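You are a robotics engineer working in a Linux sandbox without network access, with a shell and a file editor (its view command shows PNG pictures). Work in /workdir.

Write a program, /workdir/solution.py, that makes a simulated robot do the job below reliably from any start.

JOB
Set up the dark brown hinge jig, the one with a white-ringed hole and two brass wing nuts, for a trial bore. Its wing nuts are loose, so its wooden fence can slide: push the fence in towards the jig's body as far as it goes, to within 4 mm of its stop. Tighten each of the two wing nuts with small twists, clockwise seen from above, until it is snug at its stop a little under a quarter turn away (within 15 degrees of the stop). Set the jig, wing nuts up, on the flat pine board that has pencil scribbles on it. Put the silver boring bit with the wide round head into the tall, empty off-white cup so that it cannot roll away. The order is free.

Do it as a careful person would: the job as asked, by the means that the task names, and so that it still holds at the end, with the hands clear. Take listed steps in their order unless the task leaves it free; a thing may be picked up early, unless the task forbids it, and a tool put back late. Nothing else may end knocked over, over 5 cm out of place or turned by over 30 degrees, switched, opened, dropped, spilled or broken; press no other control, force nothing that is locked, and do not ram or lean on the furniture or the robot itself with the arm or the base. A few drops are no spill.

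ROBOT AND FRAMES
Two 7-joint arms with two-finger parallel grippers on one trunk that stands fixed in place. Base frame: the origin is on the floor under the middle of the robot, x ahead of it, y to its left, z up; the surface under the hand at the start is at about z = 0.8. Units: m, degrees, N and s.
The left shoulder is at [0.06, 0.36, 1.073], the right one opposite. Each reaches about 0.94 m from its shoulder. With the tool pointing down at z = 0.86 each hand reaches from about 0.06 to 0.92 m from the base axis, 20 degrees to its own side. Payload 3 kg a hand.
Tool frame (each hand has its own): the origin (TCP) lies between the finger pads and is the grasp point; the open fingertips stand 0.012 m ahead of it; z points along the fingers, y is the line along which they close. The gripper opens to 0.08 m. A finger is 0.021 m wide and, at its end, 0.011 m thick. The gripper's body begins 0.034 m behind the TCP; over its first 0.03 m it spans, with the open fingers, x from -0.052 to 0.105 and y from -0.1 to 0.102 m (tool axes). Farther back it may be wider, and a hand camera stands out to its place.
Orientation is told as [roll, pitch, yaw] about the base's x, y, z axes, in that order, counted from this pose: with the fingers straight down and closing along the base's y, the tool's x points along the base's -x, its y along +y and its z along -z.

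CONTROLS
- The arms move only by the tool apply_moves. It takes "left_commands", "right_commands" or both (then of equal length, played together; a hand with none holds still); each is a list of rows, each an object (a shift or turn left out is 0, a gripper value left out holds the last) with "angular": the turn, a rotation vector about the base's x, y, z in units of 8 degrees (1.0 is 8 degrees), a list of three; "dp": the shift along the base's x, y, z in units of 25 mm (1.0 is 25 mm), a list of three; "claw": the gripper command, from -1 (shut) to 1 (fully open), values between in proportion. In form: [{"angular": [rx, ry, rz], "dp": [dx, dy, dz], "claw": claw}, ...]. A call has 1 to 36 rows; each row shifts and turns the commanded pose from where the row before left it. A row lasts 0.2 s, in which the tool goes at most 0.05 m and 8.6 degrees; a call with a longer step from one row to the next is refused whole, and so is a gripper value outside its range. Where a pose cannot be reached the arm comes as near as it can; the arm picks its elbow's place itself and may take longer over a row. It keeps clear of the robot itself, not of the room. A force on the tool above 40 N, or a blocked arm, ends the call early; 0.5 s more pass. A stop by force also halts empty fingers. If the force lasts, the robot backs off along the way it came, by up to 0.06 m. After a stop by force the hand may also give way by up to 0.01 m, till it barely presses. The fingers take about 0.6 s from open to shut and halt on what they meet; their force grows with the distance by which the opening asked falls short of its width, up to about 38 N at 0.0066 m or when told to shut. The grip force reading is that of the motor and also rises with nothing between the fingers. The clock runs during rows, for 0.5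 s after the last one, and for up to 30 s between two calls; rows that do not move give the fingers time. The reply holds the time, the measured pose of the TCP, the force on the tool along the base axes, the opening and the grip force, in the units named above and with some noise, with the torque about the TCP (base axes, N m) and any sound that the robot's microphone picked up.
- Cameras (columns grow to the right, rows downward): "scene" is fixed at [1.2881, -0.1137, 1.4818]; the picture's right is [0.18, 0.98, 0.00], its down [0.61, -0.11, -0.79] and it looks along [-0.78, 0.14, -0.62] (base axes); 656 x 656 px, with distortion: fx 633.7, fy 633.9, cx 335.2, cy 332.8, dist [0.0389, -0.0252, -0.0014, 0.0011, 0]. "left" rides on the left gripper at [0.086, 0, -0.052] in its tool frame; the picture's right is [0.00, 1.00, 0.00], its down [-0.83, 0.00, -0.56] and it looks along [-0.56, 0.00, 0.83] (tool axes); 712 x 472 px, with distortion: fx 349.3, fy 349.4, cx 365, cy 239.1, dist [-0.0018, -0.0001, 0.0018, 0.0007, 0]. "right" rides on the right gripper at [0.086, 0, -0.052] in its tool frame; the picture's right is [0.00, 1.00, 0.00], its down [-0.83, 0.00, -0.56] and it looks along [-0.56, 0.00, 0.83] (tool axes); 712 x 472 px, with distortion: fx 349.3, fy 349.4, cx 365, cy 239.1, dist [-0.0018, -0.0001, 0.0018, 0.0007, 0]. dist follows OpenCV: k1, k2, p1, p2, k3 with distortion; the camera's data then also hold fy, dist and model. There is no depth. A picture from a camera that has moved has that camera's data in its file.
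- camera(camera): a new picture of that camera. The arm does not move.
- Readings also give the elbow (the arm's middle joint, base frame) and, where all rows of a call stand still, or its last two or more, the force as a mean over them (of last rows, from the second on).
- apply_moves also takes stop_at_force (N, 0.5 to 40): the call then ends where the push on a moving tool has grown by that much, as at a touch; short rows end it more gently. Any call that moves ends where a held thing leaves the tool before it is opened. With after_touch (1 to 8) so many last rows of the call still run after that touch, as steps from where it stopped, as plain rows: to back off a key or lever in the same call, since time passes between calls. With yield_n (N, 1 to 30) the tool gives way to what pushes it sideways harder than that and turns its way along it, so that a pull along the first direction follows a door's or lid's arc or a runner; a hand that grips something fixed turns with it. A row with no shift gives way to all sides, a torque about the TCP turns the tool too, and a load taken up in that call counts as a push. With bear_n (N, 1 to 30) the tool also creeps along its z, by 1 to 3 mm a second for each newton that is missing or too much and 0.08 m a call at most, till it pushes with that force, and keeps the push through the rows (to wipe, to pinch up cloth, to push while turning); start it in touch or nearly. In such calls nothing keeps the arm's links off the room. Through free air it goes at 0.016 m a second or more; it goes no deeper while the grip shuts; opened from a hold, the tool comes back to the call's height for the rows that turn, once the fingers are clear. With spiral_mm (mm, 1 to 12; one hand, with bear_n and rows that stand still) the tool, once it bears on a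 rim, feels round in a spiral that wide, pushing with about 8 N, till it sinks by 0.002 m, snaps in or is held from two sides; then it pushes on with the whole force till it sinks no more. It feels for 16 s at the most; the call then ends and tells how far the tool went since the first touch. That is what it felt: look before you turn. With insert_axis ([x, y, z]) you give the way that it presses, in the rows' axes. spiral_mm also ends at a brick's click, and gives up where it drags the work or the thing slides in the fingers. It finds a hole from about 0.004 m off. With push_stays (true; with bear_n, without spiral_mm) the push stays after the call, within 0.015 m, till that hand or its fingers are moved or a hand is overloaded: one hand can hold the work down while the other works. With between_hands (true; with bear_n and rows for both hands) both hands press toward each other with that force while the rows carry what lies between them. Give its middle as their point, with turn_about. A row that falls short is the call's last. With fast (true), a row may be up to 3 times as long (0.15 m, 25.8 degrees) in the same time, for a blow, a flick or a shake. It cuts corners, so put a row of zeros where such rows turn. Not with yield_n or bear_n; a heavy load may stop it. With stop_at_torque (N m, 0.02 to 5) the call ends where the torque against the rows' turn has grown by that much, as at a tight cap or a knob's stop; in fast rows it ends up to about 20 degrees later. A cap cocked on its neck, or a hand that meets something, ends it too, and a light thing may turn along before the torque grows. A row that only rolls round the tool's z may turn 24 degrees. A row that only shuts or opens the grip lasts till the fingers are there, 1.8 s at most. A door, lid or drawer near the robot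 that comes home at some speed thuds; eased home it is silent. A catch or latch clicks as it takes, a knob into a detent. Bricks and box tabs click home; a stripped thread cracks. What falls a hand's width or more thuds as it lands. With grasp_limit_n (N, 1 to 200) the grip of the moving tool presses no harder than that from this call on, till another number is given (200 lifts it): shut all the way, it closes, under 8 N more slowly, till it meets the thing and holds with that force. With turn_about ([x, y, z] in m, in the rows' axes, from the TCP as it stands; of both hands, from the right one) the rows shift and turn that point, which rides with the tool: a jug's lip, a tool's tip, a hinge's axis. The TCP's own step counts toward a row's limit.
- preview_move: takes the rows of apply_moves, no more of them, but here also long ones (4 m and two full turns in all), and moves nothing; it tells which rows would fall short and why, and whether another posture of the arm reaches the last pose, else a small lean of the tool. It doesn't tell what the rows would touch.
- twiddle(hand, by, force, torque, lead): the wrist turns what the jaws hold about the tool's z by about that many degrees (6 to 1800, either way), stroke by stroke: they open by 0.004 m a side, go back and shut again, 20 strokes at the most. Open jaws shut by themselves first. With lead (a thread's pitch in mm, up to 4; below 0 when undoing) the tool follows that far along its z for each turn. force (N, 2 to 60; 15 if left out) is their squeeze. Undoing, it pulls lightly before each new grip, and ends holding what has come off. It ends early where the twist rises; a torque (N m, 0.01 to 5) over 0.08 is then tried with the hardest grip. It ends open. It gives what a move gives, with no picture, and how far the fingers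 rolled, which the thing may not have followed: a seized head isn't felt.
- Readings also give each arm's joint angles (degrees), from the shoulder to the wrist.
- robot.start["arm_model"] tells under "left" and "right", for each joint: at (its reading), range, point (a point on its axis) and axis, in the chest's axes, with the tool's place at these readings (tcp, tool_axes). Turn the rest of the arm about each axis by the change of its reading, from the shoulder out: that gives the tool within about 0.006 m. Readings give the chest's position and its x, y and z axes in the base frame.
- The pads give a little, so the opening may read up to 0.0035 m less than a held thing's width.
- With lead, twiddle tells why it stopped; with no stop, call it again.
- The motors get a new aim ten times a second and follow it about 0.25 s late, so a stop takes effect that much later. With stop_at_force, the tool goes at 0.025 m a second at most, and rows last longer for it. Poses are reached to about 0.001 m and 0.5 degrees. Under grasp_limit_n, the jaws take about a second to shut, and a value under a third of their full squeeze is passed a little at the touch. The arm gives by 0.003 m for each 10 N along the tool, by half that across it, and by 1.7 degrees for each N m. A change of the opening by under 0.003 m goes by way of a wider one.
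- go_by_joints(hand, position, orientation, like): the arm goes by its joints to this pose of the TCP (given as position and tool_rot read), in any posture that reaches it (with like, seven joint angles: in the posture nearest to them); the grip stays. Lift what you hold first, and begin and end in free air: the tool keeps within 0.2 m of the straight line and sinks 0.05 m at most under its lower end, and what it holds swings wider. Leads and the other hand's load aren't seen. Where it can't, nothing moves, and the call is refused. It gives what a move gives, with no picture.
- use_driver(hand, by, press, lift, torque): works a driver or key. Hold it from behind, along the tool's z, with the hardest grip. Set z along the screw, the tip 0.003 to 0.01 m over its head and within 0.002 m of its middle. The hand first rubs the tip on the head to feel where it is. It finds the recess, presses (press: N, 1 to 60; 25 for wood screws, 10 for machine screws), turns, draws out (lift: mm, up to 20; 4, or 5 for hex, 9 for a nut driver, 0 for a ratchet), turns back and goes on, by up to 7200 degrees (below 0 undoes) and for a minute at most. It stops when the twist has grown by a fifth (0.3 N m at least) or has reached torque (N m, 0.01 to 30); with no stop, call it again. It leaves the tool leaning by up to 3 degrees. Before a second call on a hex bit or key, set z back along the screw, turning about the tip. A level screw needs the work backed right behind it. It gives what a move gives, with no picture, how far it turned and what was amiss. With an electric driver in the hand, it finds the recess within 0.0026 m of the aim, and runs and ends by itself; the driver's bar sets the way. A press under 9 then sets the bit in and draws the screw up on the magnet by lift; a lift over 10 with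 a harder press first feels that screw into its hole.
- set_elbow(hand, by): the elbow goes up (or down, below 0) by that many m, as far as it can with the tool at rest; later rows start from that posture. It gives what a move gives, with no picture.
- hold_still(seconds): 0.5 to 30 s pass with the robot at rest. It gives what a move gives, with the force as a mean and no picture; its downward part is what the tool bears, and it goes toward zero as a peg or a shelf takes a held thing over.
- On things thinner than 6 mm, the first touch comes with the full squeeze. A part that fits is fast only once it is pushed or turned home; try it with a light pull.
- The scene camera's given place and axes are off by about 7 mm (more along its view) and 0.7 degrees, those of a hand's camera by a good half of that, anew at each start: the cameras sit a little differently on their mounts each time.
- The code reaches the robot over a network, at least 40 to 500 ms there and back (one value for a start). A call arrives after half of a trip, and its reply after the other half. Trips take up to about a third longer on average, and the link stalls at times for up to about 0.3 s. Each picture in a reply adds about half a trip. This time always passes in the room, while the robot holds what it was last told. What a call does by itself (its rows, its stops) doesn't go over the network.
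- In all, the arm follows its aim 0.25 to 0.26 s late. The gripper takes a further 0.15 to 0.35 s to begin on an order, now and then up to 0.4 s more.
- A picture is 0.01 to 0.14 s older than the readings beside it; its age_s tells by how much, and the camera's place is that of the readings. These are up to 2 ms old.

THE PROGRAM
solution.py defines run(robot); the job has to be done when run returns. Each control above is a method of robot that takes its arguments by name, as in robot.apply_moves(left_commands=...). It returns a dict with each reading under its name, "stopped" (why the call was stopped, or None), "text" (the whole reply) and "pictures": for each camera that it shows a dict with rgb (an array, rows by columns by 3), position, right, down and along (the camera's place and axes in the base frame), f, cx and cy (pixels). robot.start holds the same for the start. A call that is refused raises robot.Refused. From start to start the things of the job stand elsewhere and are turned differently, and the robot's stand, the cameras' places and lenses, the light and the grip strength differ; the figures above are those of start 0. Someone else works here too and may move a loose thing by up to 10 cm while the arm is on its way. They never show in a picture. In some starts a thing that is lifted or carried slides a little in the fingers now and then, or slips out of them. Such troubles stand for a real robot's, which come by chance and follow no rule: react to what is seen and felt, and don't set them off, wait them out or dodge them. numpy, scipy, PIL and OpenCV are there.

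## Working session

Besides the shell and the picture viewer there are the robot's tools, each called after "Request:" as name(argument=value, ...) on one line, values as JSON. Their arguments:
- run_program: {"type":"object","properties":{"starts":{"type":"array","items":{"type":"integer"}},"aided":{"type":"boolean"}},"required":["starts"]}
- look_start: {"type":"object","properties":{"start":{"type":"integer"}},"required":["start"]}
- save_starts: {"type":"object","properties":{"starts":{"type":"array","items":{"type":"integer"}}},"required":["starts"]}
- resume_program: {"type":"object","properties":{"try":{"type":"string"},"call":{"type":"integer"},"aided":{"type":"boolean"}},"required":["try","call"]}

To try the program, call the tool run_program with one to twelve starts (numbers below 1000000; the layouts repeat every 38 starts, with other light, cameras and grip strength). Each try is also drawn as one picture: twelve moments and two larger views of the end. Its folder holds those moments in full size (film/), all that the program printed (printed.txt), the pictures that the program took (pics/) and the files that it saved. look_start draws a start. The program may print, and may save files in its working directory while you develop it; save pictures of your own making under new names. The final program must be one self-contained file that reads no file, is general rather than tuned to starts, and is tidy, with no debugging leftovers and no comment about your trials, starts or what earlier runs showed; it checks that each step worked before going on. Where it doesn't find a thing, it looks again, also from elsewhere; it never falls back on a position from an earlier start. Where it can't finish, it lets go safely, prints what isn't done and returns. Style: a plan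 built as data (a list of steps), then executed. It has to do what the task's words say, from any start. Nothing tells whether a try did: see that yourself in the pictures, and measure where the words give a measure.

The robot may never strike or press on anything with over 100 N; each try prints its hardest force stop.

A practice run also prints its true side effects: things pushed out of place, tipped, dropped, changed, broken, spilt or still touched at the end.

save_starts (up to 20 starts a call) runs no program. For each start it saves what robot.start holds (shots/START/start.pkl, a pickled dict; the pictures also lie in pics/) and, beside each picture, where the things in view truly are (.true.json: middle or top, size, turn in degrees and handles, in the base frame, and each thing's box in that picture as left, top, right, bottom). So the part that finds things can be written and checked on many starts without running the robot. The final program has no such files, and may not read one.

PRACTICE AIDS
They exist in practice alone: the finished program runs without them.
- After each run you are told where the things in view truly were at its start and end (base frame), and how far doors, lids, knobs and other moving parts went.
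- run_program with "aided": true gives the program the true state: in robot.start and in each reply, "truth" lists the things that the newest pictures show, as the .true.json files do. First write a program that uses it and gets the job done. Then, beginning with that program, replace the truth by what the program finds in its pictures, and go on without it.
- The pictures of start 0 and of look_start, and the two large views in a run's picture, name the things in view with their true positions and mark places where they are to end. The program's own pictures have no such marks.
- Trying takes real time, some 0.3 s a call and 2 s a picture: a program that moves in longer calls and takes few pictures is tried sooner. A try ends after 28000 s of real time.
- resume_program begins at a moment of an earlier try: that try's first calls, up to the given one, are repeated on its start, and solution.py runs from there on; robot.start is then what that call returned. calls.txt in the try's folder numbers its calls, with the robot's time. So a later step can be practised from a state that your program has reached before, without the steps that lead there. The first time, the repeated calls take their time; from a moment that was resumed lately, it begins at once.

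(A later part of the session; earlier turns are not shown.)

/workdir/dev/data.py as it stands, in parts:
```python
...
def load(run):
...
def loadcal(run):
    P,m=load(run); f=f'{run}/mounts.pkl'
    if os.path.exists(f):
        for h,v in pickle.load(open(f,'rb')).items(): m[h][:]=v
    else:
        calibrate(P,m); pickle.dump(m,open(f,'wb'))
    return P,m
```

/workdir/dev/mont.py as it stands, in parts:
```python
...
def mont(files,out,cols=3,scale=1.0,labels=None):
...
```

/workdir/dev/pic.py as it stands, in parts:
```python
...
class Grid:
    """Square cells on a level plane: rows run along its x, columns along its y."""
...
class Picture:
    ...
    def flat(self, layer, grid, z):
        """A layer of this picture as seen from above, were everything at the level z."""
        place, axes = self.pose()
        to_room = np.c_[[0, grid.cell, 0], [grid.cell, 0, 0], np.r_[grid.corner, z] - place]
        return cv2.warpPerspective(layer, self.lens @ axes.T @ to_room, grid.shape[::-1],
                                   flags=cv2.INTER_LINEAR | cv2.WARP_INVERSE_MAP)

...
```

```bash
cd /workdir; cat dev/data.py dev/hm1.py dev/x5.py dev/xlib.py dev/summ.py dev/mont.py
```

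```text
import pickle,glob,cv2,numpy as np,os
from pic import *
def load(run):
    log=pickle.load(open(f'{run}/log.pkl','rb'))
    fs=sorted(f for f in glob.glob(f'{run}/pics/*.png') if '/000_' not in f)
    assert len(fs)==len(log)
    mounts={'left':np.zeros(6),'right':np.zeros(6)}; P=[]
    for f,l in zip(fs,log):
        d=dict(l['pic']); d['rgb']=cv2.imread(f)[:,:,::-1]
        p=Picture(d,mounts[l['hand']]); p.hide_fingers(.08); p.hand=l['hand']; p.tag=l['tag']; p.truth=l['truth']; P.append(p)
    return P,mounts
def calibrate(P,mounts,verbose=False,sel=lambda p:True):
    out={}
    for h in mounts:
        ps=[p for p in P if p.hand==h and sel(p)]; M=[]
        mounts[h][:]=0
        for a,b in itertools.combinations(ps,2):
            if np.linalg.norm(a.told_place-b.told_place)>.35: continue
            one,two=table_matches(a,b)
            if len(one)>5: M.append((a,b,one,two))
        m,res=fit_mount(M,np.zeros(6)); mounts[h][:]=m
        if verbose: print(h,np.round(m[:3]*1000,1),np.round(np.degrees(m[3:]),2),'pairs',len(M),'n',len(res)//2,'med',np.round(np.median(abs(res)),2))
def loadcal(run):
    P,m=load(run); f=f'{run}/mounts.pkl'
    if os.path.exists(f):
        for h,v in pickle.load(open(f,'rb')).items(): m[h][:]=v
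    else:
        calibrate(P,m); pickle.dump(m,open(f,'wb'))
    return P,m
import sys,time;sys.path.insert(0,'dev')
from data import *
from mont import mont
def sweep(ps,grid,levels,win=7):
    S=[];N=[];B=[]
    for z in levels:
        G=[]
        for p in ps:
            l=p.flat(p.soft,grid,z); c=p.flat(p.clear2,grid,z)>.99
            d=l-blur(l,2.5); G.append((d*c,box(d*d,win)+1e-4,c))
        tot=0;n=0;best=0
        for (a,va,ca),(b,vb,cb) in itertools.combinations(G,2):
            ok=ca&cb; s=box(a*b,win)/np.sqrt(va*vb)*ok
            tot=tot+s;n=n+ok;best=np.maximum(best,s)
        S.append(tot/np.maximum(n,1));N.append(n);B.append(best)
    return np.array(S),np.array(N),np.array(B)
def col(h,lo=0,hi=.1): return cv2.applyColorMap(np.clip((h-lo)/(hi-lo)*255,0,255).astype(np.uint8),cv2.COLORMAP_TURBO)
if __name__=='__main__':
    P,m=loadcal('runs/008_start6')
    for p in P: p.soft=blur(p.light,.7); p.clear2=cv2.erode(p.clear,np.ones((15,15)))
    ims=[]
    for ps in ([p for p in P if p.tag=='hinge boring jig'],[p for p in P if p.tag in('hinge boring jig','hinge cup bit','survey') and p.hand=='right']):
        grid=Grid([.65,-.27],.22,.22,.0015); levels=np.arange(.8,.92,.003)
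        t=time.time();S,N,B=sweep(ps,grid,levels);print(time.time()-t)
        h=levels[S.argmax(0)]-.8; c=S.max(0)
        a=col(h); a[c<.45]=0; a[N[0]<3]//=3
        ims+=[ps[1].flat(ps[1].rgb,grid,.824)[:,:,::-1],a,col(c,0,1),col(B[0],0,1)]
    mont(ims,'dev/v.png',4,1.5)
import pickle,time
def run(robot):
    st=robot.start
    ch={h:Chain(st['arm_model'][h],np.array(st['chest position']),st['chest axes']) for h in('left','right')}
    truth={t['name']:t for t in st['truth']}
    log=[]
    def go(h,p,R,q=None):
        if q is None:
            q,ok=ch[h].postures([p],[R]); q=q[0]
            if not ok[0]: print('no ik',h,p); return False
        t=time.time()
        try: r=robot.go_by_joints(hand=h,position=list(map(float,p)),orientation=list(map(float,Rotation.from_matrix(R@FINGERS_DOWN).as_euler('xyz',degrees=True))),like=list(map(float,np.degrees(q))))
        except robot.Refused as e: print('refused',e); return False
        if r['stopped']: print(h,r['time'],np.round((r[h+'_position']-p)*1000,1),np.round(r[h+'_joint angles']-np.degrees(q)),r['stopped'],round(time.time()-t,1))
        return True
    def snap(h,tag):
        a=robot.hold_still(seconds=.5)
        r=robot.camera(camera=h); p=dict(r['pictures'][h]); del p['rgb']
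        for t in r['truth']: truth[t['name']]=t
        log.append(dict(hand=h,tag=tag,pic=p,truth=dict(truth),pos=a[h+'_position'],rot=a[h+'_tool_rot']))
    def view(h,target,d,pitch,n,tag):
        yaws=np.arange(-180,180,15.); C=[]
        for pt in (pitch,pitch-10,pitch-20,pitch+10):
            for y in yaws:
                R=tool(y,pt); ray=R@turn(0,8)@CAMERA_LOOKS
                cam=target-ray*d; C.append((cam-R@CAMERA_AT,R,cam,y,pt))
        q,ok=ch[h].postures([c[0] for c in C],[c[1] for c in C])
        ok&=np.array([c[0][2]>.96 for c in C])
        cams=np.array([c[2] for c in C]); cost=np.array([abs(c[4]-pitch)*.02 for c in C])+np.abs(q[:,6]+.5)*.1+np.abs(q[:,2])*.3
        got=[]
        for k in range(n):
            c=cost+1e3*~ok
            for g in got: c=c+30*np.maximum(0,.5*d-np.linalg.norm(cams-cams[g],axis=1))
            got.append(int(np.argmin(c)))
        for g in sorted(got,key=lambda g:q[g,6]):
            if ok[g] and go(h,C[g][0],C[g][1],q[g]): snap(h,tag)
    park={'left':np.array([.4,.45,1.15]),'right':np.array([.4,-.45,1.15])}
    go('left',park['left'],tool(0))
    for h,s in (('right',-1),('left',1)):
        for x,y,yaw,pitch in ((.33,.15,25,25),(.33,.48,0,25),(.56,.42,-15,15),(.56,.14,-45,15)):
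            R=tool(s*yaw,pitch)
            if go(h,np.array([x,s*y,1.2])-R@CAMERA_AT,R): snap(h,'survey')
        go(h,park[h],tool(0))
    for name,d,pitch,n in (('hinge cup bit',.25,15,3),('hinge boring jig',.29,15,4),('pencil-marked pine board',.3,20,3),('mixing cup',.26,20,2)):
        P=np.array(truth[name]['centre']); h='left' if P[1]>0 else 'right'
        view(h,P,d,pitch,n,name); go(h,park[h],tool(0))
    pickle.dump(log,open('log.pkl','wb'))
import numpy as np, cv2, pickle, time
from scipy.spatial.transform import Rotation as Rot
R0=np.diag([-1.,1,-1])
def rpy(r,p,y): return Rot.from_euler('xyz',[r,p,y],degrees=True).as_matrix()@R0
def rz(a): return Rot.from_euler('z',a,degrees=True).as_matrix()
CAM_P=np.array([.086,0,-.052])
class X:
    def __init__(s,robot):
        s.r=robot; s.st=robot.start; s.n=0; s.truth={}
        s.upd(robot.start)
    def upd(s,r):
        s.st=r if 'left_position' in r else s.st
        for t in r.get('truth',[]) if isinstance(r.get('truth',[]),list) else r['truth'].get('things',[]):
            s.truth[t['name']]=t
        return r
    def pose(s,h): return np.array(s.st[h+'_position']),rpy(*s.st[h+'_tool_rot'])
    def rows(s,h,p,R,step=.04,ang=8.,claw=None,minrows=1):
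        p0,Ra=s.pose(h)
        if R is None: R=Ra
        d=np.array(p)-p0; rv=Rot.from_matrix(R@Ra.T).as_rotvec(degrees=True)
        n=int(max(minrows,np.ceil(np.linalg.norm(d)/step),np.ceil(np.linalg.norm(rv)/ang)))
        row={'dp':list(d/n/.025),'angular':list(rv/n/8)}
        if claw is not None: row['claw']=claw
        return [dict(row) for _ in range(n)]
    def move(s,h,p,R=None,step=.04,ang=8.,claw=None,minrows=1,**kw):
        rows=s.rows(h,p,R,step,ang,claw,minrows)
        t=time.time()
        for i in range(0,len(rows),36):
            r=s.upd(s.r.apply_moves(**{h+'_commands':rows[i:i+36]},**kw))
            if r['stopped']: break
        q,Q=s.pose(h)
        print(f"move {h} t={r['time']} err={np.round((q-p)*1000,1)} rot={r[h+'_tool_rot']} F={r[h+'_ft_force']} T={r[h+'_ft_torque']} open={r[h+'_opening']} gf={r[h+'_finger_force']} stop={r['stopped']} pics={list(r['pictures'])} real={time.time()-t:.1f}")
        return r
    def grip(s,h,c,**kw):
        r=s.upd(s.r.apply_moves(**{h+'_commands':[{'claw':c}]},**kw))
        print(f"grip {h} t={r['time']} F={r[h+'_ft_force']} T={r[h+'_ft_torque']} open={r[h+'_opening']} gf={r[h+'_finger_force']} stop={r['stopped']}")
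        return r
    def view(s,h,target,dist,R):
        along=R@np.array([-.5628,0,.8266])
        cam=np.array(target)-along*dist
        return s.move(h,cam-R@CAM_P,R)
    def save(s,r,name):
        pickle.dump({k:(v if k!='pictures' else {c:dict(p) for c,p in v.items()}) for k,v in r.items()},open(name+'.pkl','wb'))
    def snap(s,h,name):
        r=s.upd(s.r.camera(camera=h)); p=dict(r['pictures'][h]); p['truth']=r.get('truth'); p['st']={k:v for k,v in s.st.items() if k not in('pictures','truth')}
        pickle.dump(p,open(name+'.pkl','wb')); return p
    def jig(s):
        t=s.truth; j=t['hinge boring jig']
        a=np.array(t['jig right wing cam']['pivot'])-np.array(t['jig left wing cam']['pivot'])
        print('   jig',j['centre'],j['yaw'],j['tilt'],'fence',t['jig fence']['now'],'wings',t['jig left wing cam']['now'],t['jig right wing cam']['now'])
        c=np.array(j['centre'])-[0,0,.012]; Rj=rz(j['yaw'])
        return (lambda x,y,z:c+Rj@np.array([x,y,z])),j['yaw']
def wrap(a,m=180): return (a+m/2)%m-m/2
import json,pickle,sys,os
for s in sorted(map(int,os.listdir('shots'))):
    T={}
    vis={}
    for c in ['scene','left','right']:
        for t in json.load(open(f'shots/{s}/pics/000_{c}.true.json'))['things']:
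            T[t['name']]=t
            if 'box' in t: vis.setdefault(t['name'],[]).append(c[0])
    st=pickle.load(open(f'shots/{s}/start.pkl','rb'))
    o=f'{s:2d} '
    for n,a in [('hinge boring jig','jig'),('pencil-marked pine board','brd'),('hinge cup bit','bit'),('mixing cup','cup')]:
        t=T.get(n)
        o+=f"{a} {t['centre']} y{t['yaw']:.0f} {''.join(vis.get(n,[]))} | " if t else f'{a} ? | '
    o+=f"f{T.get('jig fence',{}).get('now')} {T.get('jig left wing cam',{}).get('now')} {T.get('jig right wing cam',{}).get('now')}"
    print(o)
import sys,cv2,numpy as np
def mont(files,out,cols=3,scale=1.0,labels=None):
    ims=[cv2.imread(f) if isinstance(f,str) else f for f in files]
    ims=[cv2.resize(i,None,fx=scale,fy=scale,interpolation=cv2.INTER_AREA if scale<1 else cv2.INTER_CUBIC) for i in ims]
    h=max(i.shape[0] for i in ims);w=max(i.shape[1] for i in ims)
    rows=(len(ims)+cols-1)//cols
    M=np.zeros((rows*h,cols*w,3),np.uint8)
    for k,i in enumerate(ims):
        r,c=divmod(k,cols)
        M[r*h:r*h+i.shape[0],c*w:c*w+i.shape[1]]=i
        if labels: cv2.putText(M,str(labels[k]),(c*w+4,r*h+18),0,0.6,(0,255,255),2)
    cv2.imwrite(out,M)
if __name__=='__main__':
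    mont(sys.argv[4:],sys.argv[1],int(sys.argv[2]),float(sys.argv[3]),labels=[f.split('/')[-1][:-4] for f in sys.argv[4:]])
```

```bash
cd /workdir; python3 dev/summ.py; python3 dev/mont.py dev/v.png 4 0.55 $(ls runs/009_start45/pics/*.png | grep -v /000_); python3 dev/mont.py dev/v2.png 3 0.8 shots/{7,11,24,9,13,30}/pics/000_scene.png
```

```text
 0 jig [0.855, 0.053, 0.812] y174 slr | brd [0.355, 0.015, 0.809] y121 sl | bit [0.528, -0.166, 0.818] y145 slr | cup [0.475, 0.229, 0.845] y-168 sl | f0.02 80.0 80.0
 1 jig [0.725, 0.123, 0.812] y129 slr | brd [0.49, 0.054, 0.809] y112 slr | bit [0.258, -0.237, 0.818] y-9 s | cup [0.391, 0.337, 0.845] y44 s | f0.02 80.0 80.0
 2 jig [0.887, 0.1, 0.812] y-175 slr | brd [0.326, -0.066, 0.809] y-87 s | bit [0.402, -0.284, 0.818] y105 s | cup [0.427, 0.435, 0.845] y105 sl | f0.02 80.0 80.0
 3 jig [0.849, 0.044, 0.812] y112 slr | brd [0.408, -0.137, 0.809] y154 slr | bit [0.469, -0.291, 0.818] y37 s | cup [0.494, 0.518, 0.845] y48 sl | f0.02 80.0 80.0
 4 jig [0.642, 0.02, 0.812] y-136 slr | brd [0.398, -0.091, 0.809] y171 slr | bit [0.338, -0.398, 0.818] y-49 s | cup [0.503, 0.412, 0.845] y-155 sl | f0.02 80.0 80.0
 5 jig [0.712, 0.135, 0.812] y7 slr | brd [0.487, 0.004, 0.809] y-173 slr | bit [0.49, -0.362, 0.818] y32 sr | cup [0.288, 0.265, 0.845] y-124 s | f0.02 80.0 80.0
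 6 jig [0.673, -0.254, 0.812] y-162 slr | brd [0.438, 0.047, 0.809] y-83 sr | bit [0.497, -0.361, 0.818] y-104 sr | cup [0.313, 0.205, 0.845] y169 s | f0.02 80.0 80.0
 7 jig [0.925, 0.05, 0.812] y-87 slr | brd [0.456, -0.122, 0.809] y20 slr | bit [0.331, -0.406, 0.818] y-117 s | cup [0.377, 0.265, 0.845] y37 s | f0.02 80.0 80.0
 8 jig [0.708, 0.147, 0.812] y73 slr | brd [0.358, 0.019, 0.809] y117 slr | bit [0.297, -0.343, 0.818] y-122 s | cup [0.506, 0.23, 0.845] y81 slr | f0.02 80.0 80.0
 9 jig [0.837, -0.012, 0.812] y-10 slr | brd [0.352, 0.017, 0.809] y-22 slr | bit [0.438, -0.235, 0.818] y129 sr | cup [0.383, 0.375, 0.845] y75 sl | f0.02 80.0 80.0
10 jig [0.905, 0.257, 0.812] y16 slr | brd [0.394, 0.153, 0.809] y-158 slr | bit [0.389, -0.039, 0.818] y-177 sl | cup [0.444, 0.329, 0.845] y39 sl | f0.02 80.0 80.0
11 jig [0.701, -0.039, 0.812] y-88 slr | brd [0.412, -0.155, 0.809] y-14 slr | bit [0.364, -0.388, 0.818] y-11 s | cup [0.382, 0.356, 0.845] y12 s | f0.02 80.0 80.0
12 jig [0.817, 0.083, 0.812] y14 slr | brd [0.377, -0.197, 0.809] y85 sl | bit [0.347, -0.467, 0.818] y-13 s | cup [0.32, 0.441, 0.845] y-95 s | f0.02 80.0 80.0
13 jig [0.915, 0.25, 0.812] y-130 slr | brd [0.487, 0.012, 0.809] y-9 slr | bit [0.426, -0.357, 0.818] y89 sr | cup [0.414, 0.222, 0.845] y6 sr | f0.02 80.0 80.0
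14 jig [0.855, 0.098, 0.812] y165 slr | brd [0.404, 0.03, 0.809] y-82 slr | bit [0.466, -0.373, 0.818] y139 sr | cup [0.321, 0.299, 0.845] y176 s | f0.02 80.0 80.0
15 jig [0.898, 0.131, 0.812] y-163 slr | brd [0.456, -0.005, 0.809] y-168 slr | bit [0.292, -0.161, 0.818] y74 s | cup [0.315, 0.399, 0.845] y-147 s | f0.02 80.0 80.0
16 jig [0.868, 0.048, 0.812] y-82 slr | brd [0.426, -0.049, 0.809] y-138 slr | bit [0.336, -0.241, 0.818] y-47 s | cup [0.298, 0.358, 0.845] y71 s | f0.02 80.0 80.0
17 jig [0.927, 0.268, 0.812] y-153 slr | brd [0.462, 0.133, 0.809] y54 slr | bit [0.373, -0.226, 0.818] y-42 s | cup [0.411, 0.455, 0.845] y138 sl | f0.02 80.0 80.0
18 jig [0.733, -0.186, 0.812] y-127 slr | brd [0.379, -0.139, 0.809] y-76 slr | bit [0.521, -0.292, 0.818] y-175 slr | cup [0.392, 0.286, 0.845] y106 sl | f0.02 80.0 80.0
19 jig [0.769, 0.049, 0.812] y-144 slr | brd [0.437, -0.063, 0.809] y81 slr | bit [0.292, -0.475, 0.818] y-170 s | cup [0.435, 0.452, 0.845] y26 s | f0.02 80.0 80.0
20 jig [0.913, -0.23, 0.812] y2 slr | brd [0.355, -0.171, 0.809] y-180 slr | bit [0.351, -0.696, 0.818] y-117 sr | cup [0.401, 0.096, 0.845] y8 s | f0.02 80.0 80.0
21 jig [0.685, -0.041, 0.812] y-118 slr | brd [0.389, 0.131, 0.809] y-163 sl | bit [0.334, -0.486, 0.818] y-69 s | cup [0.398, 0.445, 0.845] y38 s | f0.02 80.0 80.0
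22 jig [0.637, 0.054, 0.812] y-172 slr | brd [0.449, -0.155, 0.809] y-29 sr | bit [0.435, -0.403, 0.818] y-130 sr | cup [0.397, 0.189, 0.845] y-9 sr | f0.02 80.0 80.0
23 jig [0.779, 0.043, 0.812] y94 slr | brd [0.497, -0.059, 0.809] y-90 slr | bit [0.33, -0.107, 0.818] y-93 s | cup [0.354, 0.436, 0.845] y149 s | f0.02 80.0 80.0
24 jig [0.693, -0.163, 0.812] y-159 slr | brd [0.518, -0.156, 0.809] y-75 slr | bit [0.325, -0.206, 0.818] y11 sr | cup [0.497, 0.262, 0.845] y-115 sl | f0.02 80.0 80.0
25 jig [0.724, 0.087, 0.812] y160 slr | brd [0.367, -0.077, 0.809] y52 sr | bit [0.367, -0.484, 0.818] y-89 s | cup [0.415, 0.483, 0.845] y-111 s | f0.02 80.0 80.0
26 jig [0.796, -0.032, 0.812] y88 slr | brd [0.356, -0.042, 0.809] y-114 sl | bit [0.327, -0.518, 0.818] y-167 s | cup [0.402, 0.323, 0.845] y-31 s | f0.02 80.0 80.0
27 jig [0.867, 0.299, 0.812] y172 slr | brd [0.425, -0.013, 0.809] y-97 s | bit [0.258, -0.173, 0.818] y-38 s | cup [0.367, 0.574, 0.845] y-65 sl | f0.02 80.0 80.0
28 jig [0.772, -0.103, 0.812] y139 slr | brd [0.459, -0.296, 0.809] y-6 sr | bit [0.256, -0.652, 0.818] y-128 s | cup [0.344, -0.127, 0.845] y105 sr | f0.02 80.0 80.0
29 jig [0.892, 0.047, 0.812] y-62 slr | brd [0.446, 0.088, 0.809] y-85 slr | bit [0.252, -0.234, 0.818] y63 s | cup [0.379, 0.4, 0.845] y-8 s | f0.02 80.0 80.0
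30 jig [0.688, 0.072, 0.812] y-107 slr | brd [0.364, -0.105, 0.809] y108 s | bit [0.507, -0.072, 0.818] y118 slr | cup [0.317, 0.464, 0.845] y65 s | f0.02 80.0 80.0
31 jig [0.852, 0.079, 0.812] y-176 slr | brd [0.325, -0.013, 0.809] y26 sl | bit [0.388, -0.229, 0.818] y-73 s | cup [0.261, 0.232, 0.845] y69 s | f0.02 80.0 80.0
32 jig [0.76, -0.162, 0.812] y-132 slr | brd [0.566, 0.037, 0.809] y-82 slr | bit [0.609, -0.201, 0.818] y163 slr | cup [0.41, 0.197, 0.845] y-168 sl | f0.02 80.0 80.0
33 jig [0.915, 0.233, 0.812] y175 slr | brd [0.388, -0.065, 0.809] y146 sr | bit [0.378, -0.364, 0.818] y35 sr | cup [0.388, 0.618, 0.845] y139 sl | f0.02 80.0 80.0
34 jig [0.715, -0.089, 0.812] y142 slr | brd [0.317, 0.073, 0.809] y-63 slr | bit [0.446, -0.351, 0.818] y147 sr | cup [0.304, 0.279, 0.845] y0 s | f0.02 80.0 80.0
35 jig [0.93, 0.323, 0.812] y0 slr | brd [0.464, 0.145, 0.809] y180 slr | bit [0.443, -0.149, 0.818] y130 s | cup [0.453, 0.484, 0.845] y-25 sl | f0.02 80.0 80.0
36 jig [0.808, 0.109, 0.812] y31 slr | brd [0.504, -0.105, 0.809] y110 slr | bit [0.366, -0.132, 0.818] y117 s | cup [0.375, 0.39, 0.845] y-150 s | f0.02 80.0 80.0
37 jig [0.844, 0.181, 0.812] y59 slr | brd [0.437, 0.177, 0.809] y-99 sl | bit [0.341, -0.27, 0.818] y-71 s | cup [0.289, 0.296, 0.845] y7 s | f0.02 80.0 80.0
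38 jig [0.855, 0.053, 0.812] y174 slr | brd [0.355, 0.015, 0.809] y121 slr | bit [0.528, -0.166, 0.818] y145 slr | cup [0.475, 0.229, 0.845] y-168 slr | f0.02 80.0 80.0
39 jig [0.725, 0.123, 0.812] y129 slr | brd [0.49, 0.054, 0.809] y112 slr | bit [0.258, -0.237, 0.818] y-9 s | cup [0.391, 0.337, 0.845] y44 s | f0.02 80.0 80.0
```

View /workdir/dev/v.png

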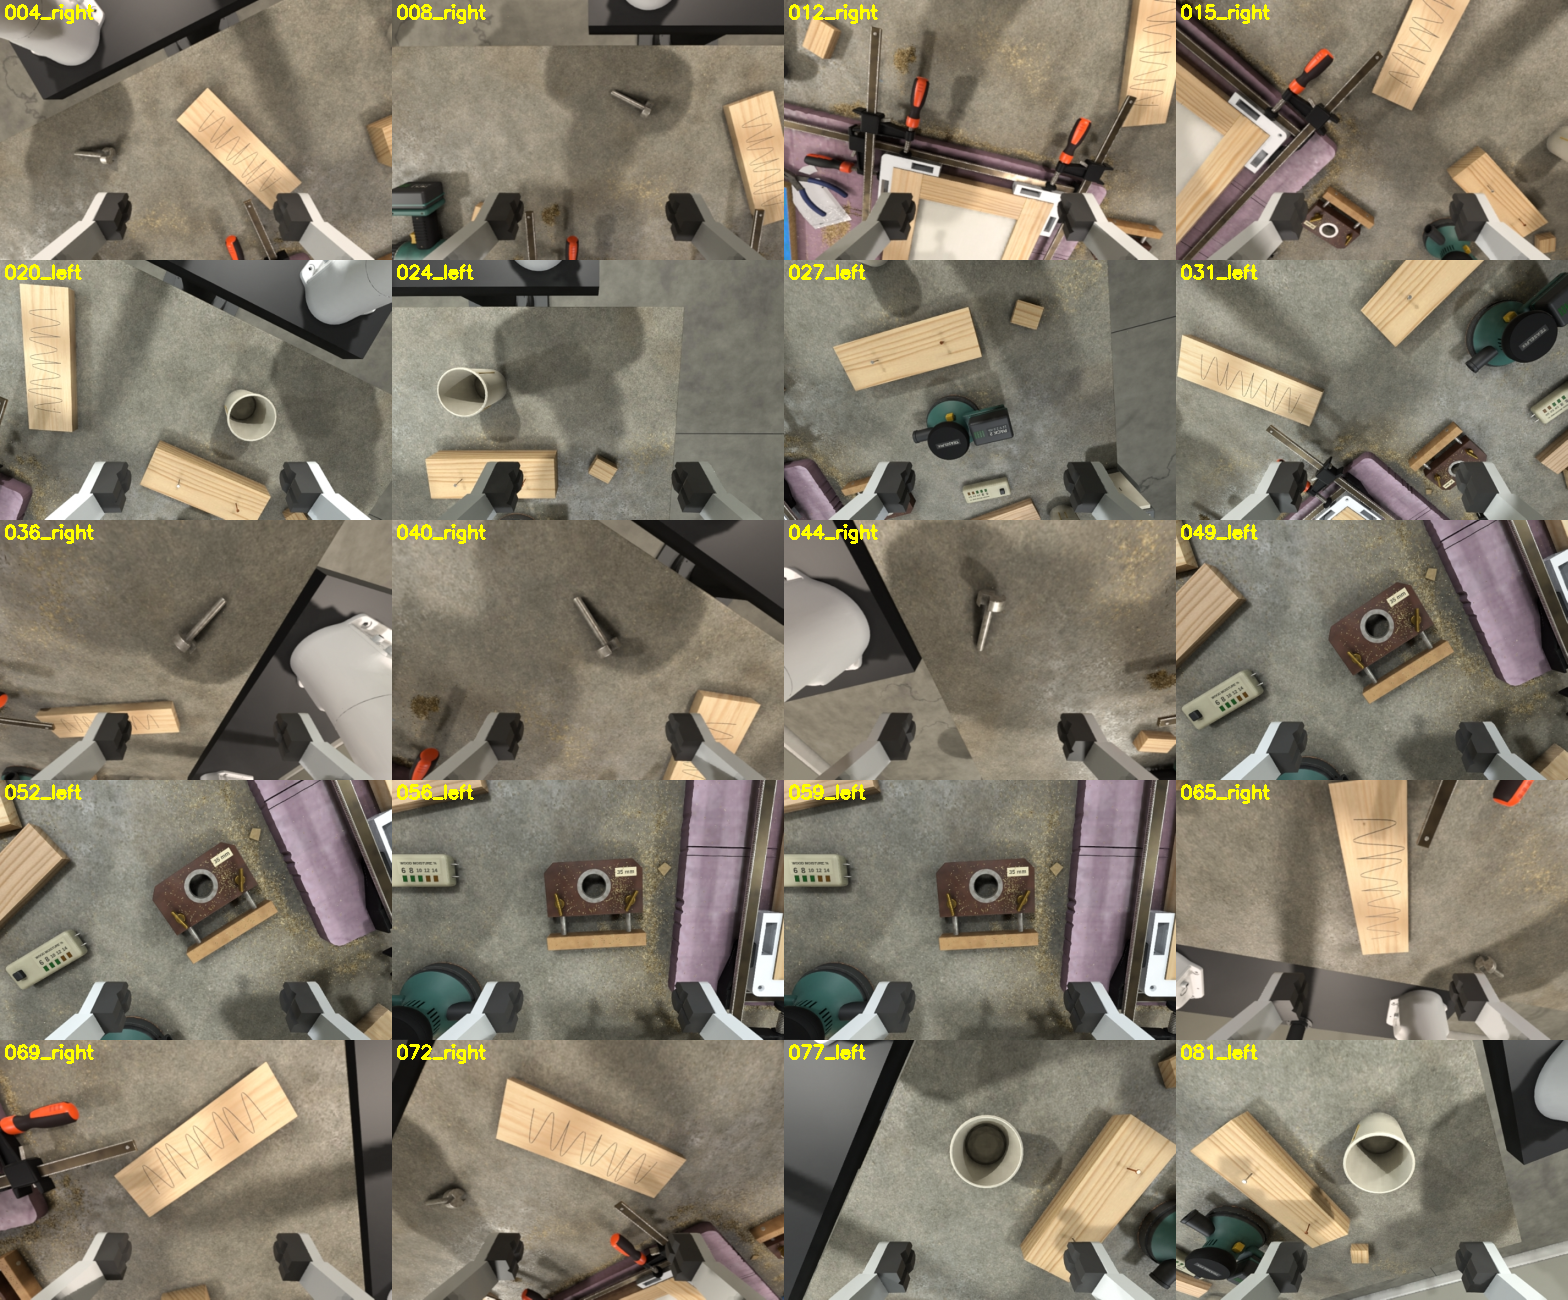

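View /workdir/dev/v2.png

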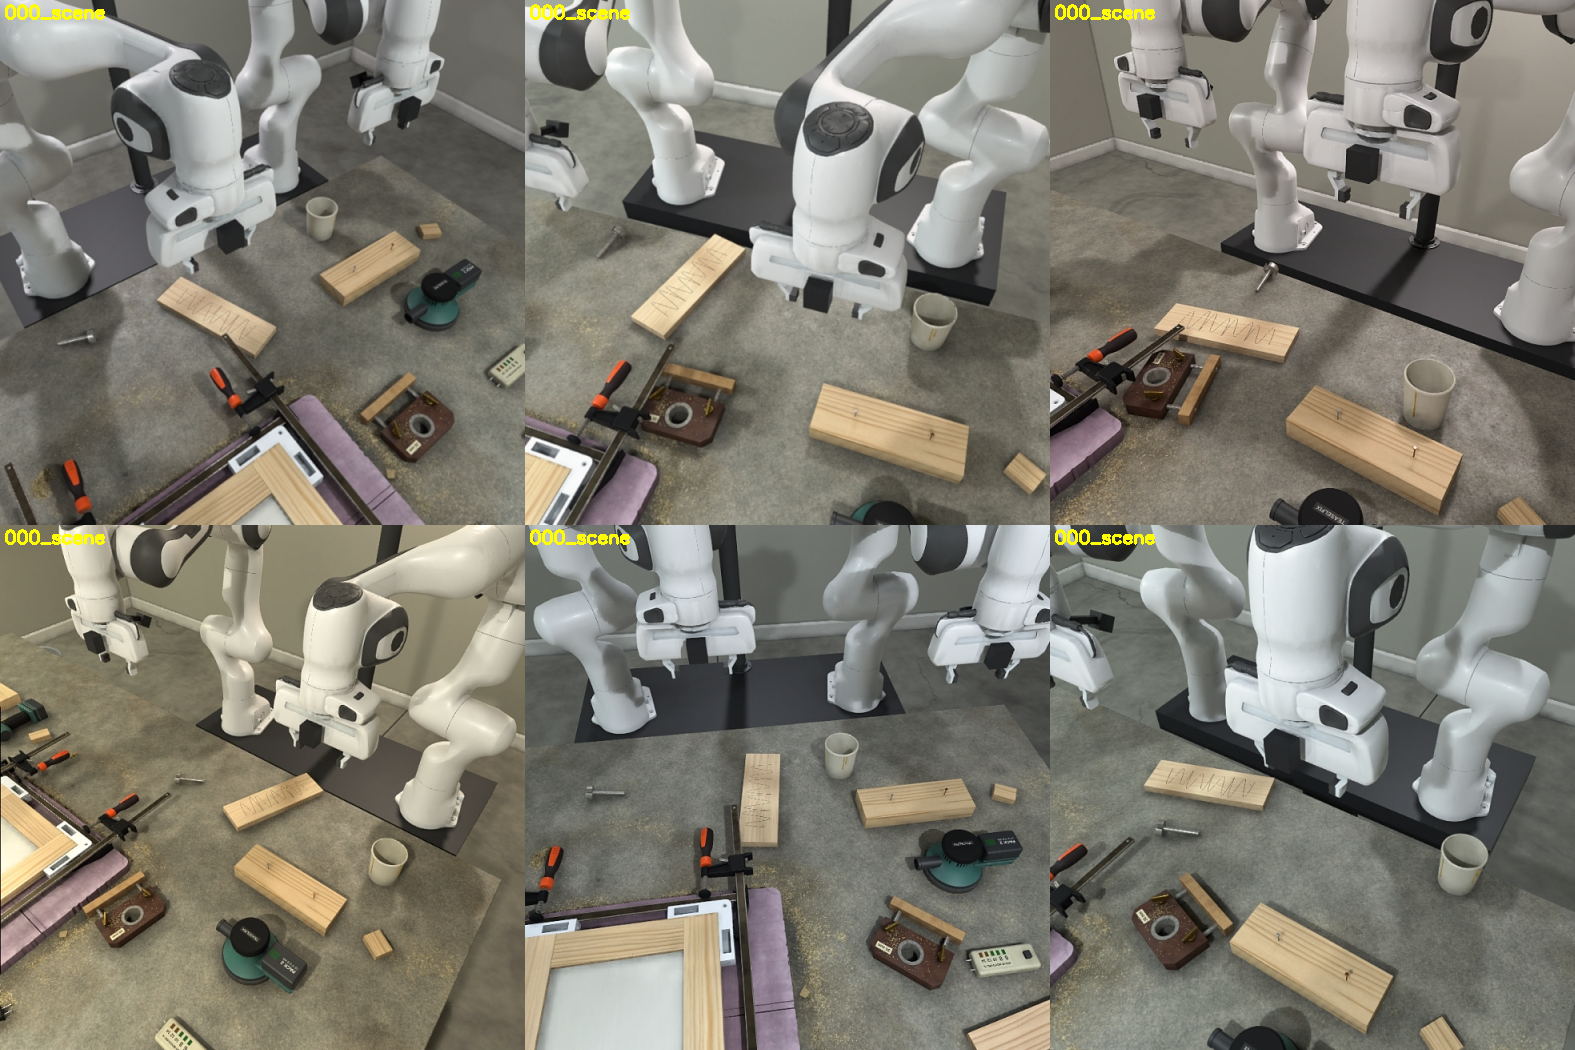

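```bash
cd /workdir; cat > dev/look1.py <<'E'
import sys,time,glob;sys.path.insert(0,'dev')
from data import *
from mont import mont
ims=[];lab=[];bits=[]
for run in ['runs/008_start6']+sorted(glob.glob('runs/009_*')):
    t=time.time();P,m=loadcal(run)
    print(run,{h:(np.round(v[:3]*1000,1).tolist(),np.round(np.degrees(v[3:]),2).tolist()) for h,v in m.items()},round(time.time()-t))
    ps=[p for p in P if p.tag=='hinge boring jig']
    for p in (ps[0],ps[-1]):
        c=p.truth['hinge boring jig']['centre']; g=Grid(c,.12,.12,.001)
        ims.append(p.flat(p.rgb,g,.824)[:,:,::-1]); lab.append(run[-2:]+p.hand[0])
    for p in [p for p in P if p.tag=='hinge cup bit']:
        c=p.truth['hinge cup bit']['centre']; g=Grid(c,.065,.065,.0007)
        bits.append(p.flat(p.rgb,g,.812)[:,:,::-1])
mont(ims,'dev/v.png',7,.95,lab); mont(bits,'dev/v2.png',9,.95)
E
python3 dev/look1.py
```

```text
runs/008_start6 {'left': ([0.9, 1.3, 6.1], [-0.22, 0.12, 0.48]), 'right': ([-1.1, 0.7, -0.3], [-0.32, 0.38, 0.05])} 1
runs/009_start45 {'left': ([-2.6, -5.0, 1.1], [-0.11, 0.22, -0.04]), 'right': ([0.5, -2.5, -4.2], [-0.3, -0.47, 0.03])} 4
runs/009_start47 {'left': ([-0.5, 0.0, -4.5], [0.14, 0.32, -0.3]), 'right': ([-0.7, -1.5, -1.6], [-0.34, 0.28, 0.31])} 4
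runs/009_start49 {'left': ([1.1, -2.4, 1.2], [0.16, 0.04, 0.07]), 'right': ([-0.8, 3.6, 0.5], [-0.14, -0.56, -0.01])} 5
runs/009_start51 {'left': ([-1.2, -2.9, 6.3], [-0.65, 0.21, 0.04]), 'right': ([0.7, 3.2, 8.7], [-0.53, 0.2, -0.07])} 5
runs/009_start57 {'left': ([0.7, 0.2, -0.9], [-0.46, -0.35, -0.24]), 'right': ([-1.2, -0.0, 2.6], [-0.17, -0.08, 0.35])} 4
runs/009_start58 {'left': ([-2.1, 1.5, 4.1], [-0.25, 0.07, 0.17]), 'right': ([-1.8, 3.9, 0.2], [-0.16, 0.29, 0.09])} 3
runs/009_start62 {'left': ([-0.4, 0.1, -0.5], [-0.19, 0.0, -0.06]), 'right': ([-3.5, 3.3, -1.9], [-0.16, -0.16, -0.06])} 5
runs/009_start66 {'left': ([-0.0, 2.6, -3.3], [-0.35, 0.01, 0.03]), 'right': ([1.5, -1.3, 0.5], [-0.25, -0.53, -0.41])} 4
runs/009_start67 {'left': ([-1.0, -2.0, 1.1], [-0.34, 0.24, 0.29]), 'right': ([-2.3, 2.8, 1.7], [-0.15, -0.18, -0.16])} 3
runs/009_start68 {'left': ([-1.1, 2.5, 6.5], [-0.37, 0.02, -0.04]), 'right': ([0.2, 3.0, 1.2], [-0.63, -0.04, -0.11])} 4
runs/009_start70 {'left': ([-6.1, -0.8, 6.9], [0.16, 0.25, -0.38]), 'right': ([0.8, -2.6, 7.0], [0.07, -0.41, 0.28])} 5
runs/009_start74 {'left': ([-0.1, 1.9, 0.6], [-0.08, 0.24, 0.24]), 'right': ([-0.6, 1.3, 2.3], [-0.4, -0.49, 0.59])} 4
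```

View /workdir/dev/v.png

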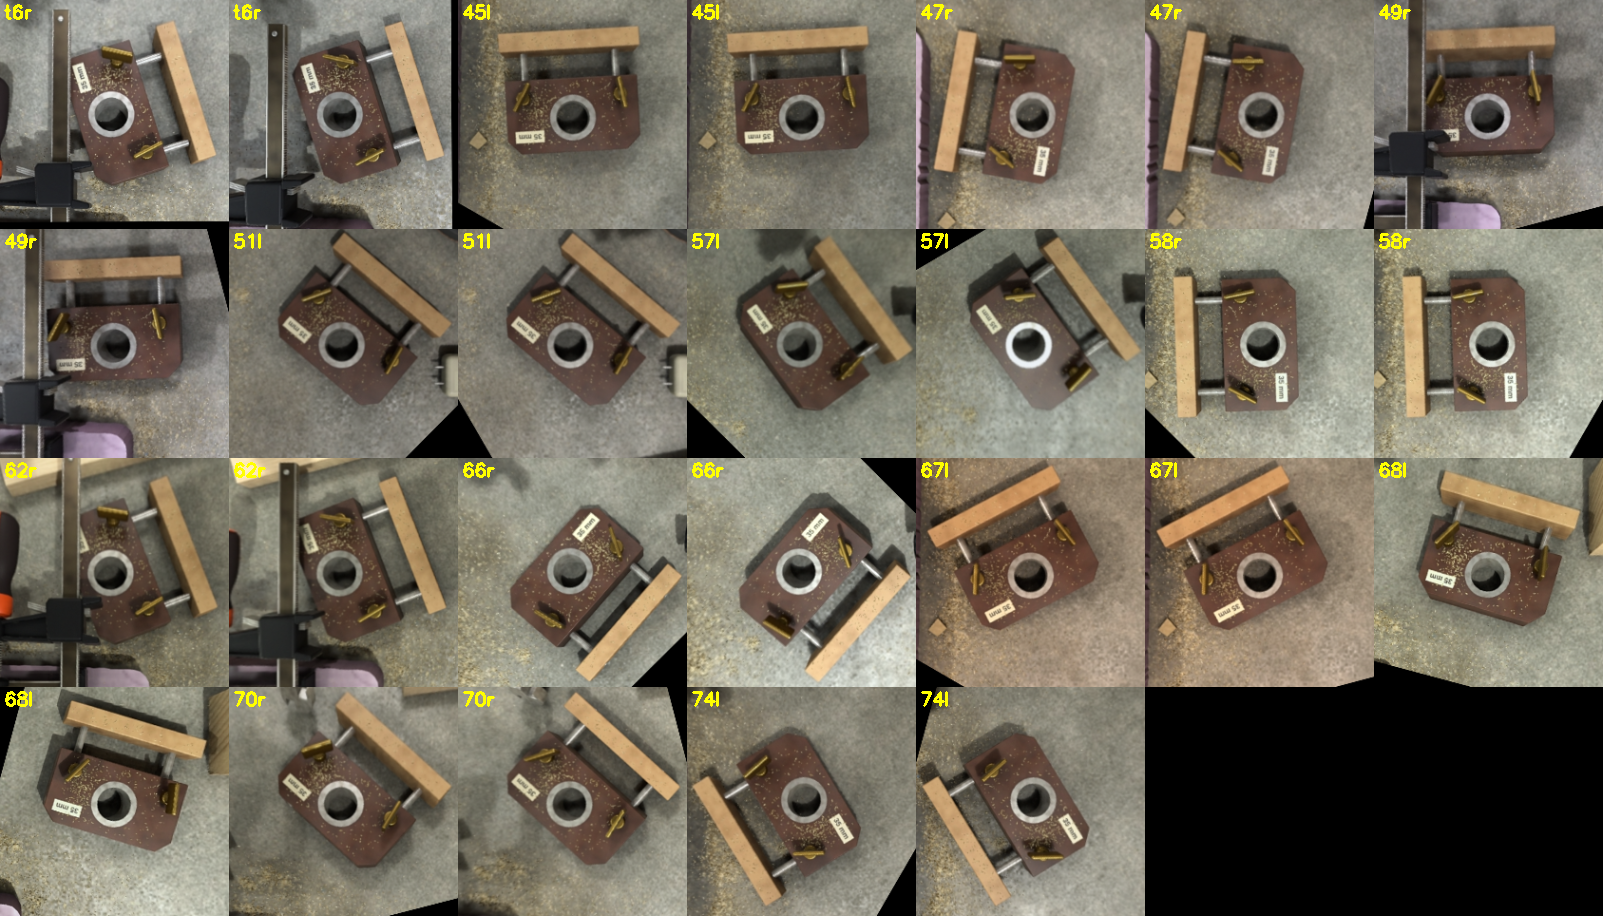

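View /workdir/dev/v2.png

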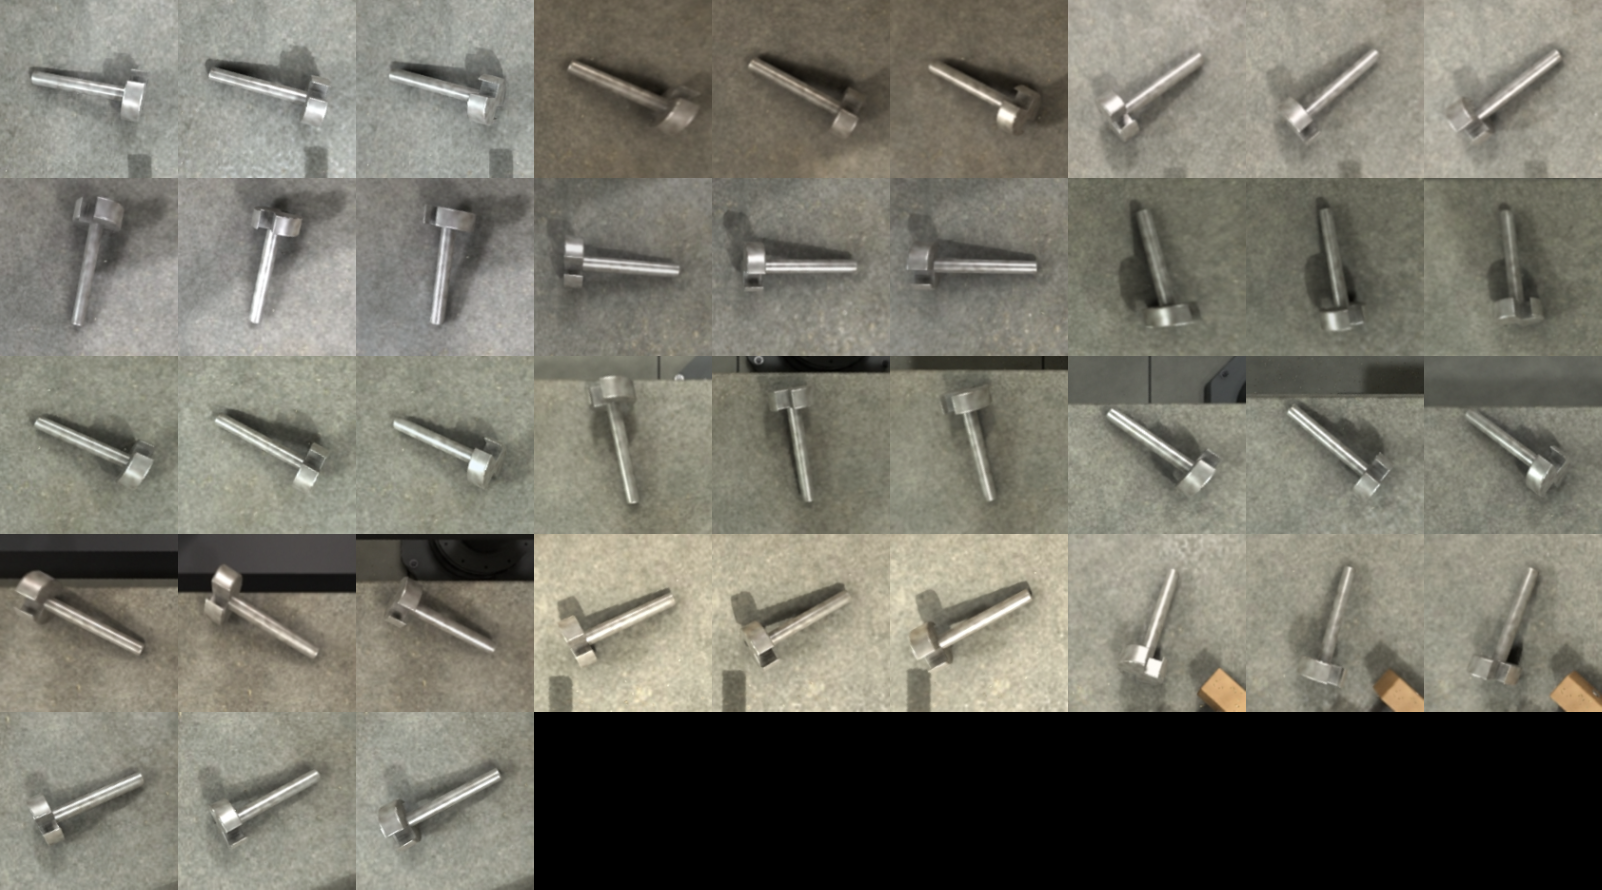

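```bash
cd /workdir; python3 - <<'E'
import json
seen={}
for s in range(38):
    for c in ['scene','left','right']:
        for t in json.load(open(f'shots/{s}/pics/000_{c}.true.json'))['things']:
            seen.setdefault(t['name'],[]).append((s,t))
for n,l in seen.items():
    t=l[0][1]; print(n,len({s for s,_ in l}),{k:v for k,v in t.items() if k not in('name','box')})
E
cat dev/x4.py | head -60
```

```text
jig fence 38 {'centre': [0.864, 0.129, 0.813], 'handles': [[0.864, 0.131, 0.82]], 'moves': 'slides', 'axis': [0.11, 0.99, 0.0], 'now': 0.02, 'shut_open': [0.0, 0.02]}
jig right wing cam 38 {'centre': [0.808, 0.077, 0.833], 'handles': [[0.808, 0.077, 0.837]], 'moves': 'turns', 'axis': [0.0, 0.0, 1.0], 'pivot': [0.808, 0.077, 0.824], 'now': 80.0, 'shut_open': [0.0, 80.0]}
jig left wing cam 38 {'centre': [0.907, 0.066, 0.833], 'handles': [[0.907, 0.066, 0.837]], 'moves': 'turns', 'axis': [0.0, 0.0, 1.0], 'pivot': [0.907, 0.066, 0.824], 'now': 80.0, 'shut_open': [0.0, 80.0]}
hinge boring jig 38 {'centre': [0.855, 0.053, 0.812], 'size': [0.14, 0.078, 0.024], 'yaw': 174.0, 'tilt': 0, 'foot_top_z': [0.8, 0.824]}
pencil-marked pine board 38 {'centre': [0.355, 0.015, 0.809], 'size': [0.28, 0.089, 0.019], 'yaw': 121.0, 'tilt': 0, 'foot_top_z': [0.8, 0.819]}
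hinge cup bit 38 {'centre': [0.528, -0.166, 0.818], 'size': [0.088, 0.035, 0.037], 'yaw': 145.0, 'tilt': 0, 'foot_top_z': [0.8, 0.837]}
mixing cup 38 {'centre': [0.475, 0.229, 0.845], 'size': [0.08, 0.078, 0.09], 'yaw': -168.0, 'tilt': 0, 'foot_top_z': [0.8, 0.89]}
left long clamp screw handle 38 {'centre': [0.701, -0.218, 0.852], 'handles': [[0.682, -0.217, 0.852]], 'moves': 'turns', 'axis': [1.0, -0.06, 0.0], 'pivot': [0.692, -0.217, 0.852], 'now': 0.0, 'shut_open': [-3888.0, 216.0]}
left long clamp clutch tab 36 {'centre': [0.739, -0.183, 0.853], 'moves': 'turns', 'axis': [0.0, 0.0, 1.0], 'pivot': [0.742, -0.141, 0.853], 'now': -0.0, 'shut_open': [0.0, 9.0]}
left long clamp sliding jaw 35 {'centre': [0.753, -0.166, 0.853], 'handles': [[0.752, -0.153, 0.865]], 'moves': 'slides', 'axis': [-1.0, 0.01, 0.0], 'now': 0.8765, 'shut_open': [0.068, 1.0]}
left long clamp swivel pad 23 {'centre': [0.808, -0.224, 0.852], 'moves': 'slides', 'axis': [1.0, -0.06, 0.0], 'now': 0.0, 'shut_open': [-0.027, 0.002]}
copper nail 36 {'centre': [0.615, 0.34, 0.846], 'moves': 'slides', 'axis': [0.0, 0.0, -1.0], 'now': 0.0, 'shut_open': [-0.012, 0.02]}
steel nail 37 {'centre': [0.615, 0.21, 0.846], 'moves': 'slides', 'axis': [0.0, 0.0, -1.0], 'now': 0.0, 'shut_open': [-0.012, 0.02]}
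pine block with nails 35 {'centre': [0.615, 0.27, 0.819], 'size': [0.26, 0.089, 0.038], 'yaw': -90.0, 'tilt': 0, 'foot_top_z': [0.8, 0.838]}
corner block 10 {'centre': [0.884, -0.234, 0.838], 'size': [0.12, 0.12, 0.026], 'yaw': -90.0, 'tilt': 0, 'foot_top_z': [0.825, 0.851]}
sander switch 32 {'centre': [0.755, 0.309, 0.857], 'moves': 'slides', 'axis': [0.0, -1.0, 0.0], 'now': 0.0, 'shut_open': [0.0, 0.016]}
pine scrap 2 {'centre': [0.56, 0.5, 0.809], 'size': [0.05, 0.04, 0.019], 'yaw': -120.0, 'tilt': 0, 'foot_top_z': [0.8, 0.819]}
cordless palm sander 19 {'centre': [0.79, 0.316, 0.855], 'size': [0.203, 0.116, 0.078], 'yaw': -90.0, 'tilt': 0, 'foot_top_z': [0.816, 0.894]}
battery pack 16 {'centre': [0.79, 0.233, 0.866], 'size': [0.078, 0.052, 0.04], 'yaw': -90.0, 'tilt': 0, 'foot_top_z': [0.846, 0.886]}
sander pad 2 {'centre': [0.79, 0.15, 0.808], 'moves': 'turns', 'axis': [0.0, 0.0, 1.0], 'pivot': [0.79, 0.15, 0.808], 'now': 0.0, 'shut_open': [0.0, 360.0]}
right long clamp screw handle 4 {'centre': [0.706, -0.377, 0.852], 'handles': [[0.686, -0.376, 0.852]], 'moves': 'turns', 'axis': [1.0, -0.07, 0.0], 'pivot': [0.696, -0.377, 0.852], 'now': -0.0, 'shut_open': [-3024.0, 1080.0]}
def tool(z,x):
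    z=np.array(z,float);z/=np.linalg.norm(z);x=np.array(x,float);x-=z*(x@z);x/=np.linalg.norm(x);return np.c_[x,np.cross(z,x),z]
def run(robot):
    x=X(robot); h='left'
    x.upd(robot.camera(camera='scene'))
    def bit():
        t=x.truth['hinge cup bit']; print('   bit',t['centre'],t['size'],t['yaw'],t['tilt'],t['foot_top_z'],'cup',x.truth['mixing cup']['centre'],x.truth['mixing cup']['tilt']); return t
    J,yaw=x.jig()
    P=J(0,-.08,.026)
    x.move(h,[.6,.2,1.0],rpy(0,0,90),claw=-1); x.move(h,[.6,.2,1.0],rpy(0,0,160))
    R=rpy(0,25,160); tip=np.array([0,0,.0155])
    x.move(h,P+tip+[0,0,.05],R); print(x.st['text'])
    x.move(h,P+tip+[0,0,.005],R,step=.02)
    x.move(h,P+tip-[0,0,.01],R,step=.002,stop_at_force=8); x.jig(); print(x.st['text'][-400:])
    p,_=x.pose(h)
    for k in range(1,4):
        x.move(h,p+[-.03*k,0,-.002],R,step=.008); x.jig()
    x.snap('scene','c0')
    p,_=x.pose(h); x.move(h,p+[0,0,.08],R); x.jig()
    x.move(h,[.5,.3,1.05],rpy(0,0,80),claw=0); x.move(h,[.45,.3,1.05],rpy(0,0,0))
    t=bit(); a=np.radians(t['yaw']); s=np.array([np.cos(a),np.sin(a),0]); g=np.array(t['centre'])-s*.012; g[2]=.8145
    h='right'; w=t['yaw']%360; w=w-360 if w>220 else w
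    x.move(h,[.4,-.36,1.0],rpy(0,0,w/2),claw=0); x.move(h,[.4,-.36,1.0],rpy(0,0,w))
    R=rpy(0,0,w)
    x.move(h,g+[0,0,.06],R); x.snap(h,'c1'); print(x.st['right_joint angles'])
    x.move(h,g,R,step=.015); x.grip(h,-1); bit(); x.snap(h,'c2')
    x.move(h,g+[0,0,.08],R,step=.02); print('   mean',x.upd(robot.hold_still(seconds=2))['right_mean force']); bit()
    b=np.radians(55); zg=np.array([0,np.sin(b),-np.cos(b)]); s=np.array([0,np.cos(b),np.sin(b)])
    H=np.array([.42,0,.95])
    x.move(h,[.42,-.2,.95],rpy(0,0,(w+90)/2)); x.move(h,H,tool(zg,-s)); bit(); print(x.st['right_joint angles'])
    s2=s*np.cos(.16)+zg*np.sin(.16)
    Rt=tool(-s2,[-1,0,0])
    x.move('left',H+s2*.12,Rt); x.snap('left','c3'); x.snap('scene','c4')
    r=x.move('left',H+s2*.046,Rt,step=.015); print(r['text']); x.snap('left','c5'); x.snap('scene','c6')
    x.grip('left',-1); bit(); x.grip('right',0); bit()
    x.move('right',H-zg*.08); x.move('right',[.42,-.3,1.05],rpy(0,0,45))
    C=np.array(x.truth['mixing cup']['centre']); 
    x.move('left',[C[0],C[1],1.0],rpy(0,0,0)); bit(); x.snap('left','c7')
    x.move('left',[C[0],C[1],.9],rpy(0,0,0),step=.02)
    x.move('left',[C[0],C[1],.865],rpy(0,0,0),step=.003,stop_at_force=3); bit();x.snap('left','c8')
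    x.grip('left',-.4); bit(); x.move('left',[C[0],C[1],1.0],rpy(0,0,0),step=.02); bit()
    x.view('left',C,.2,rpy(0,30,0)); x.snap('left','c9')
```

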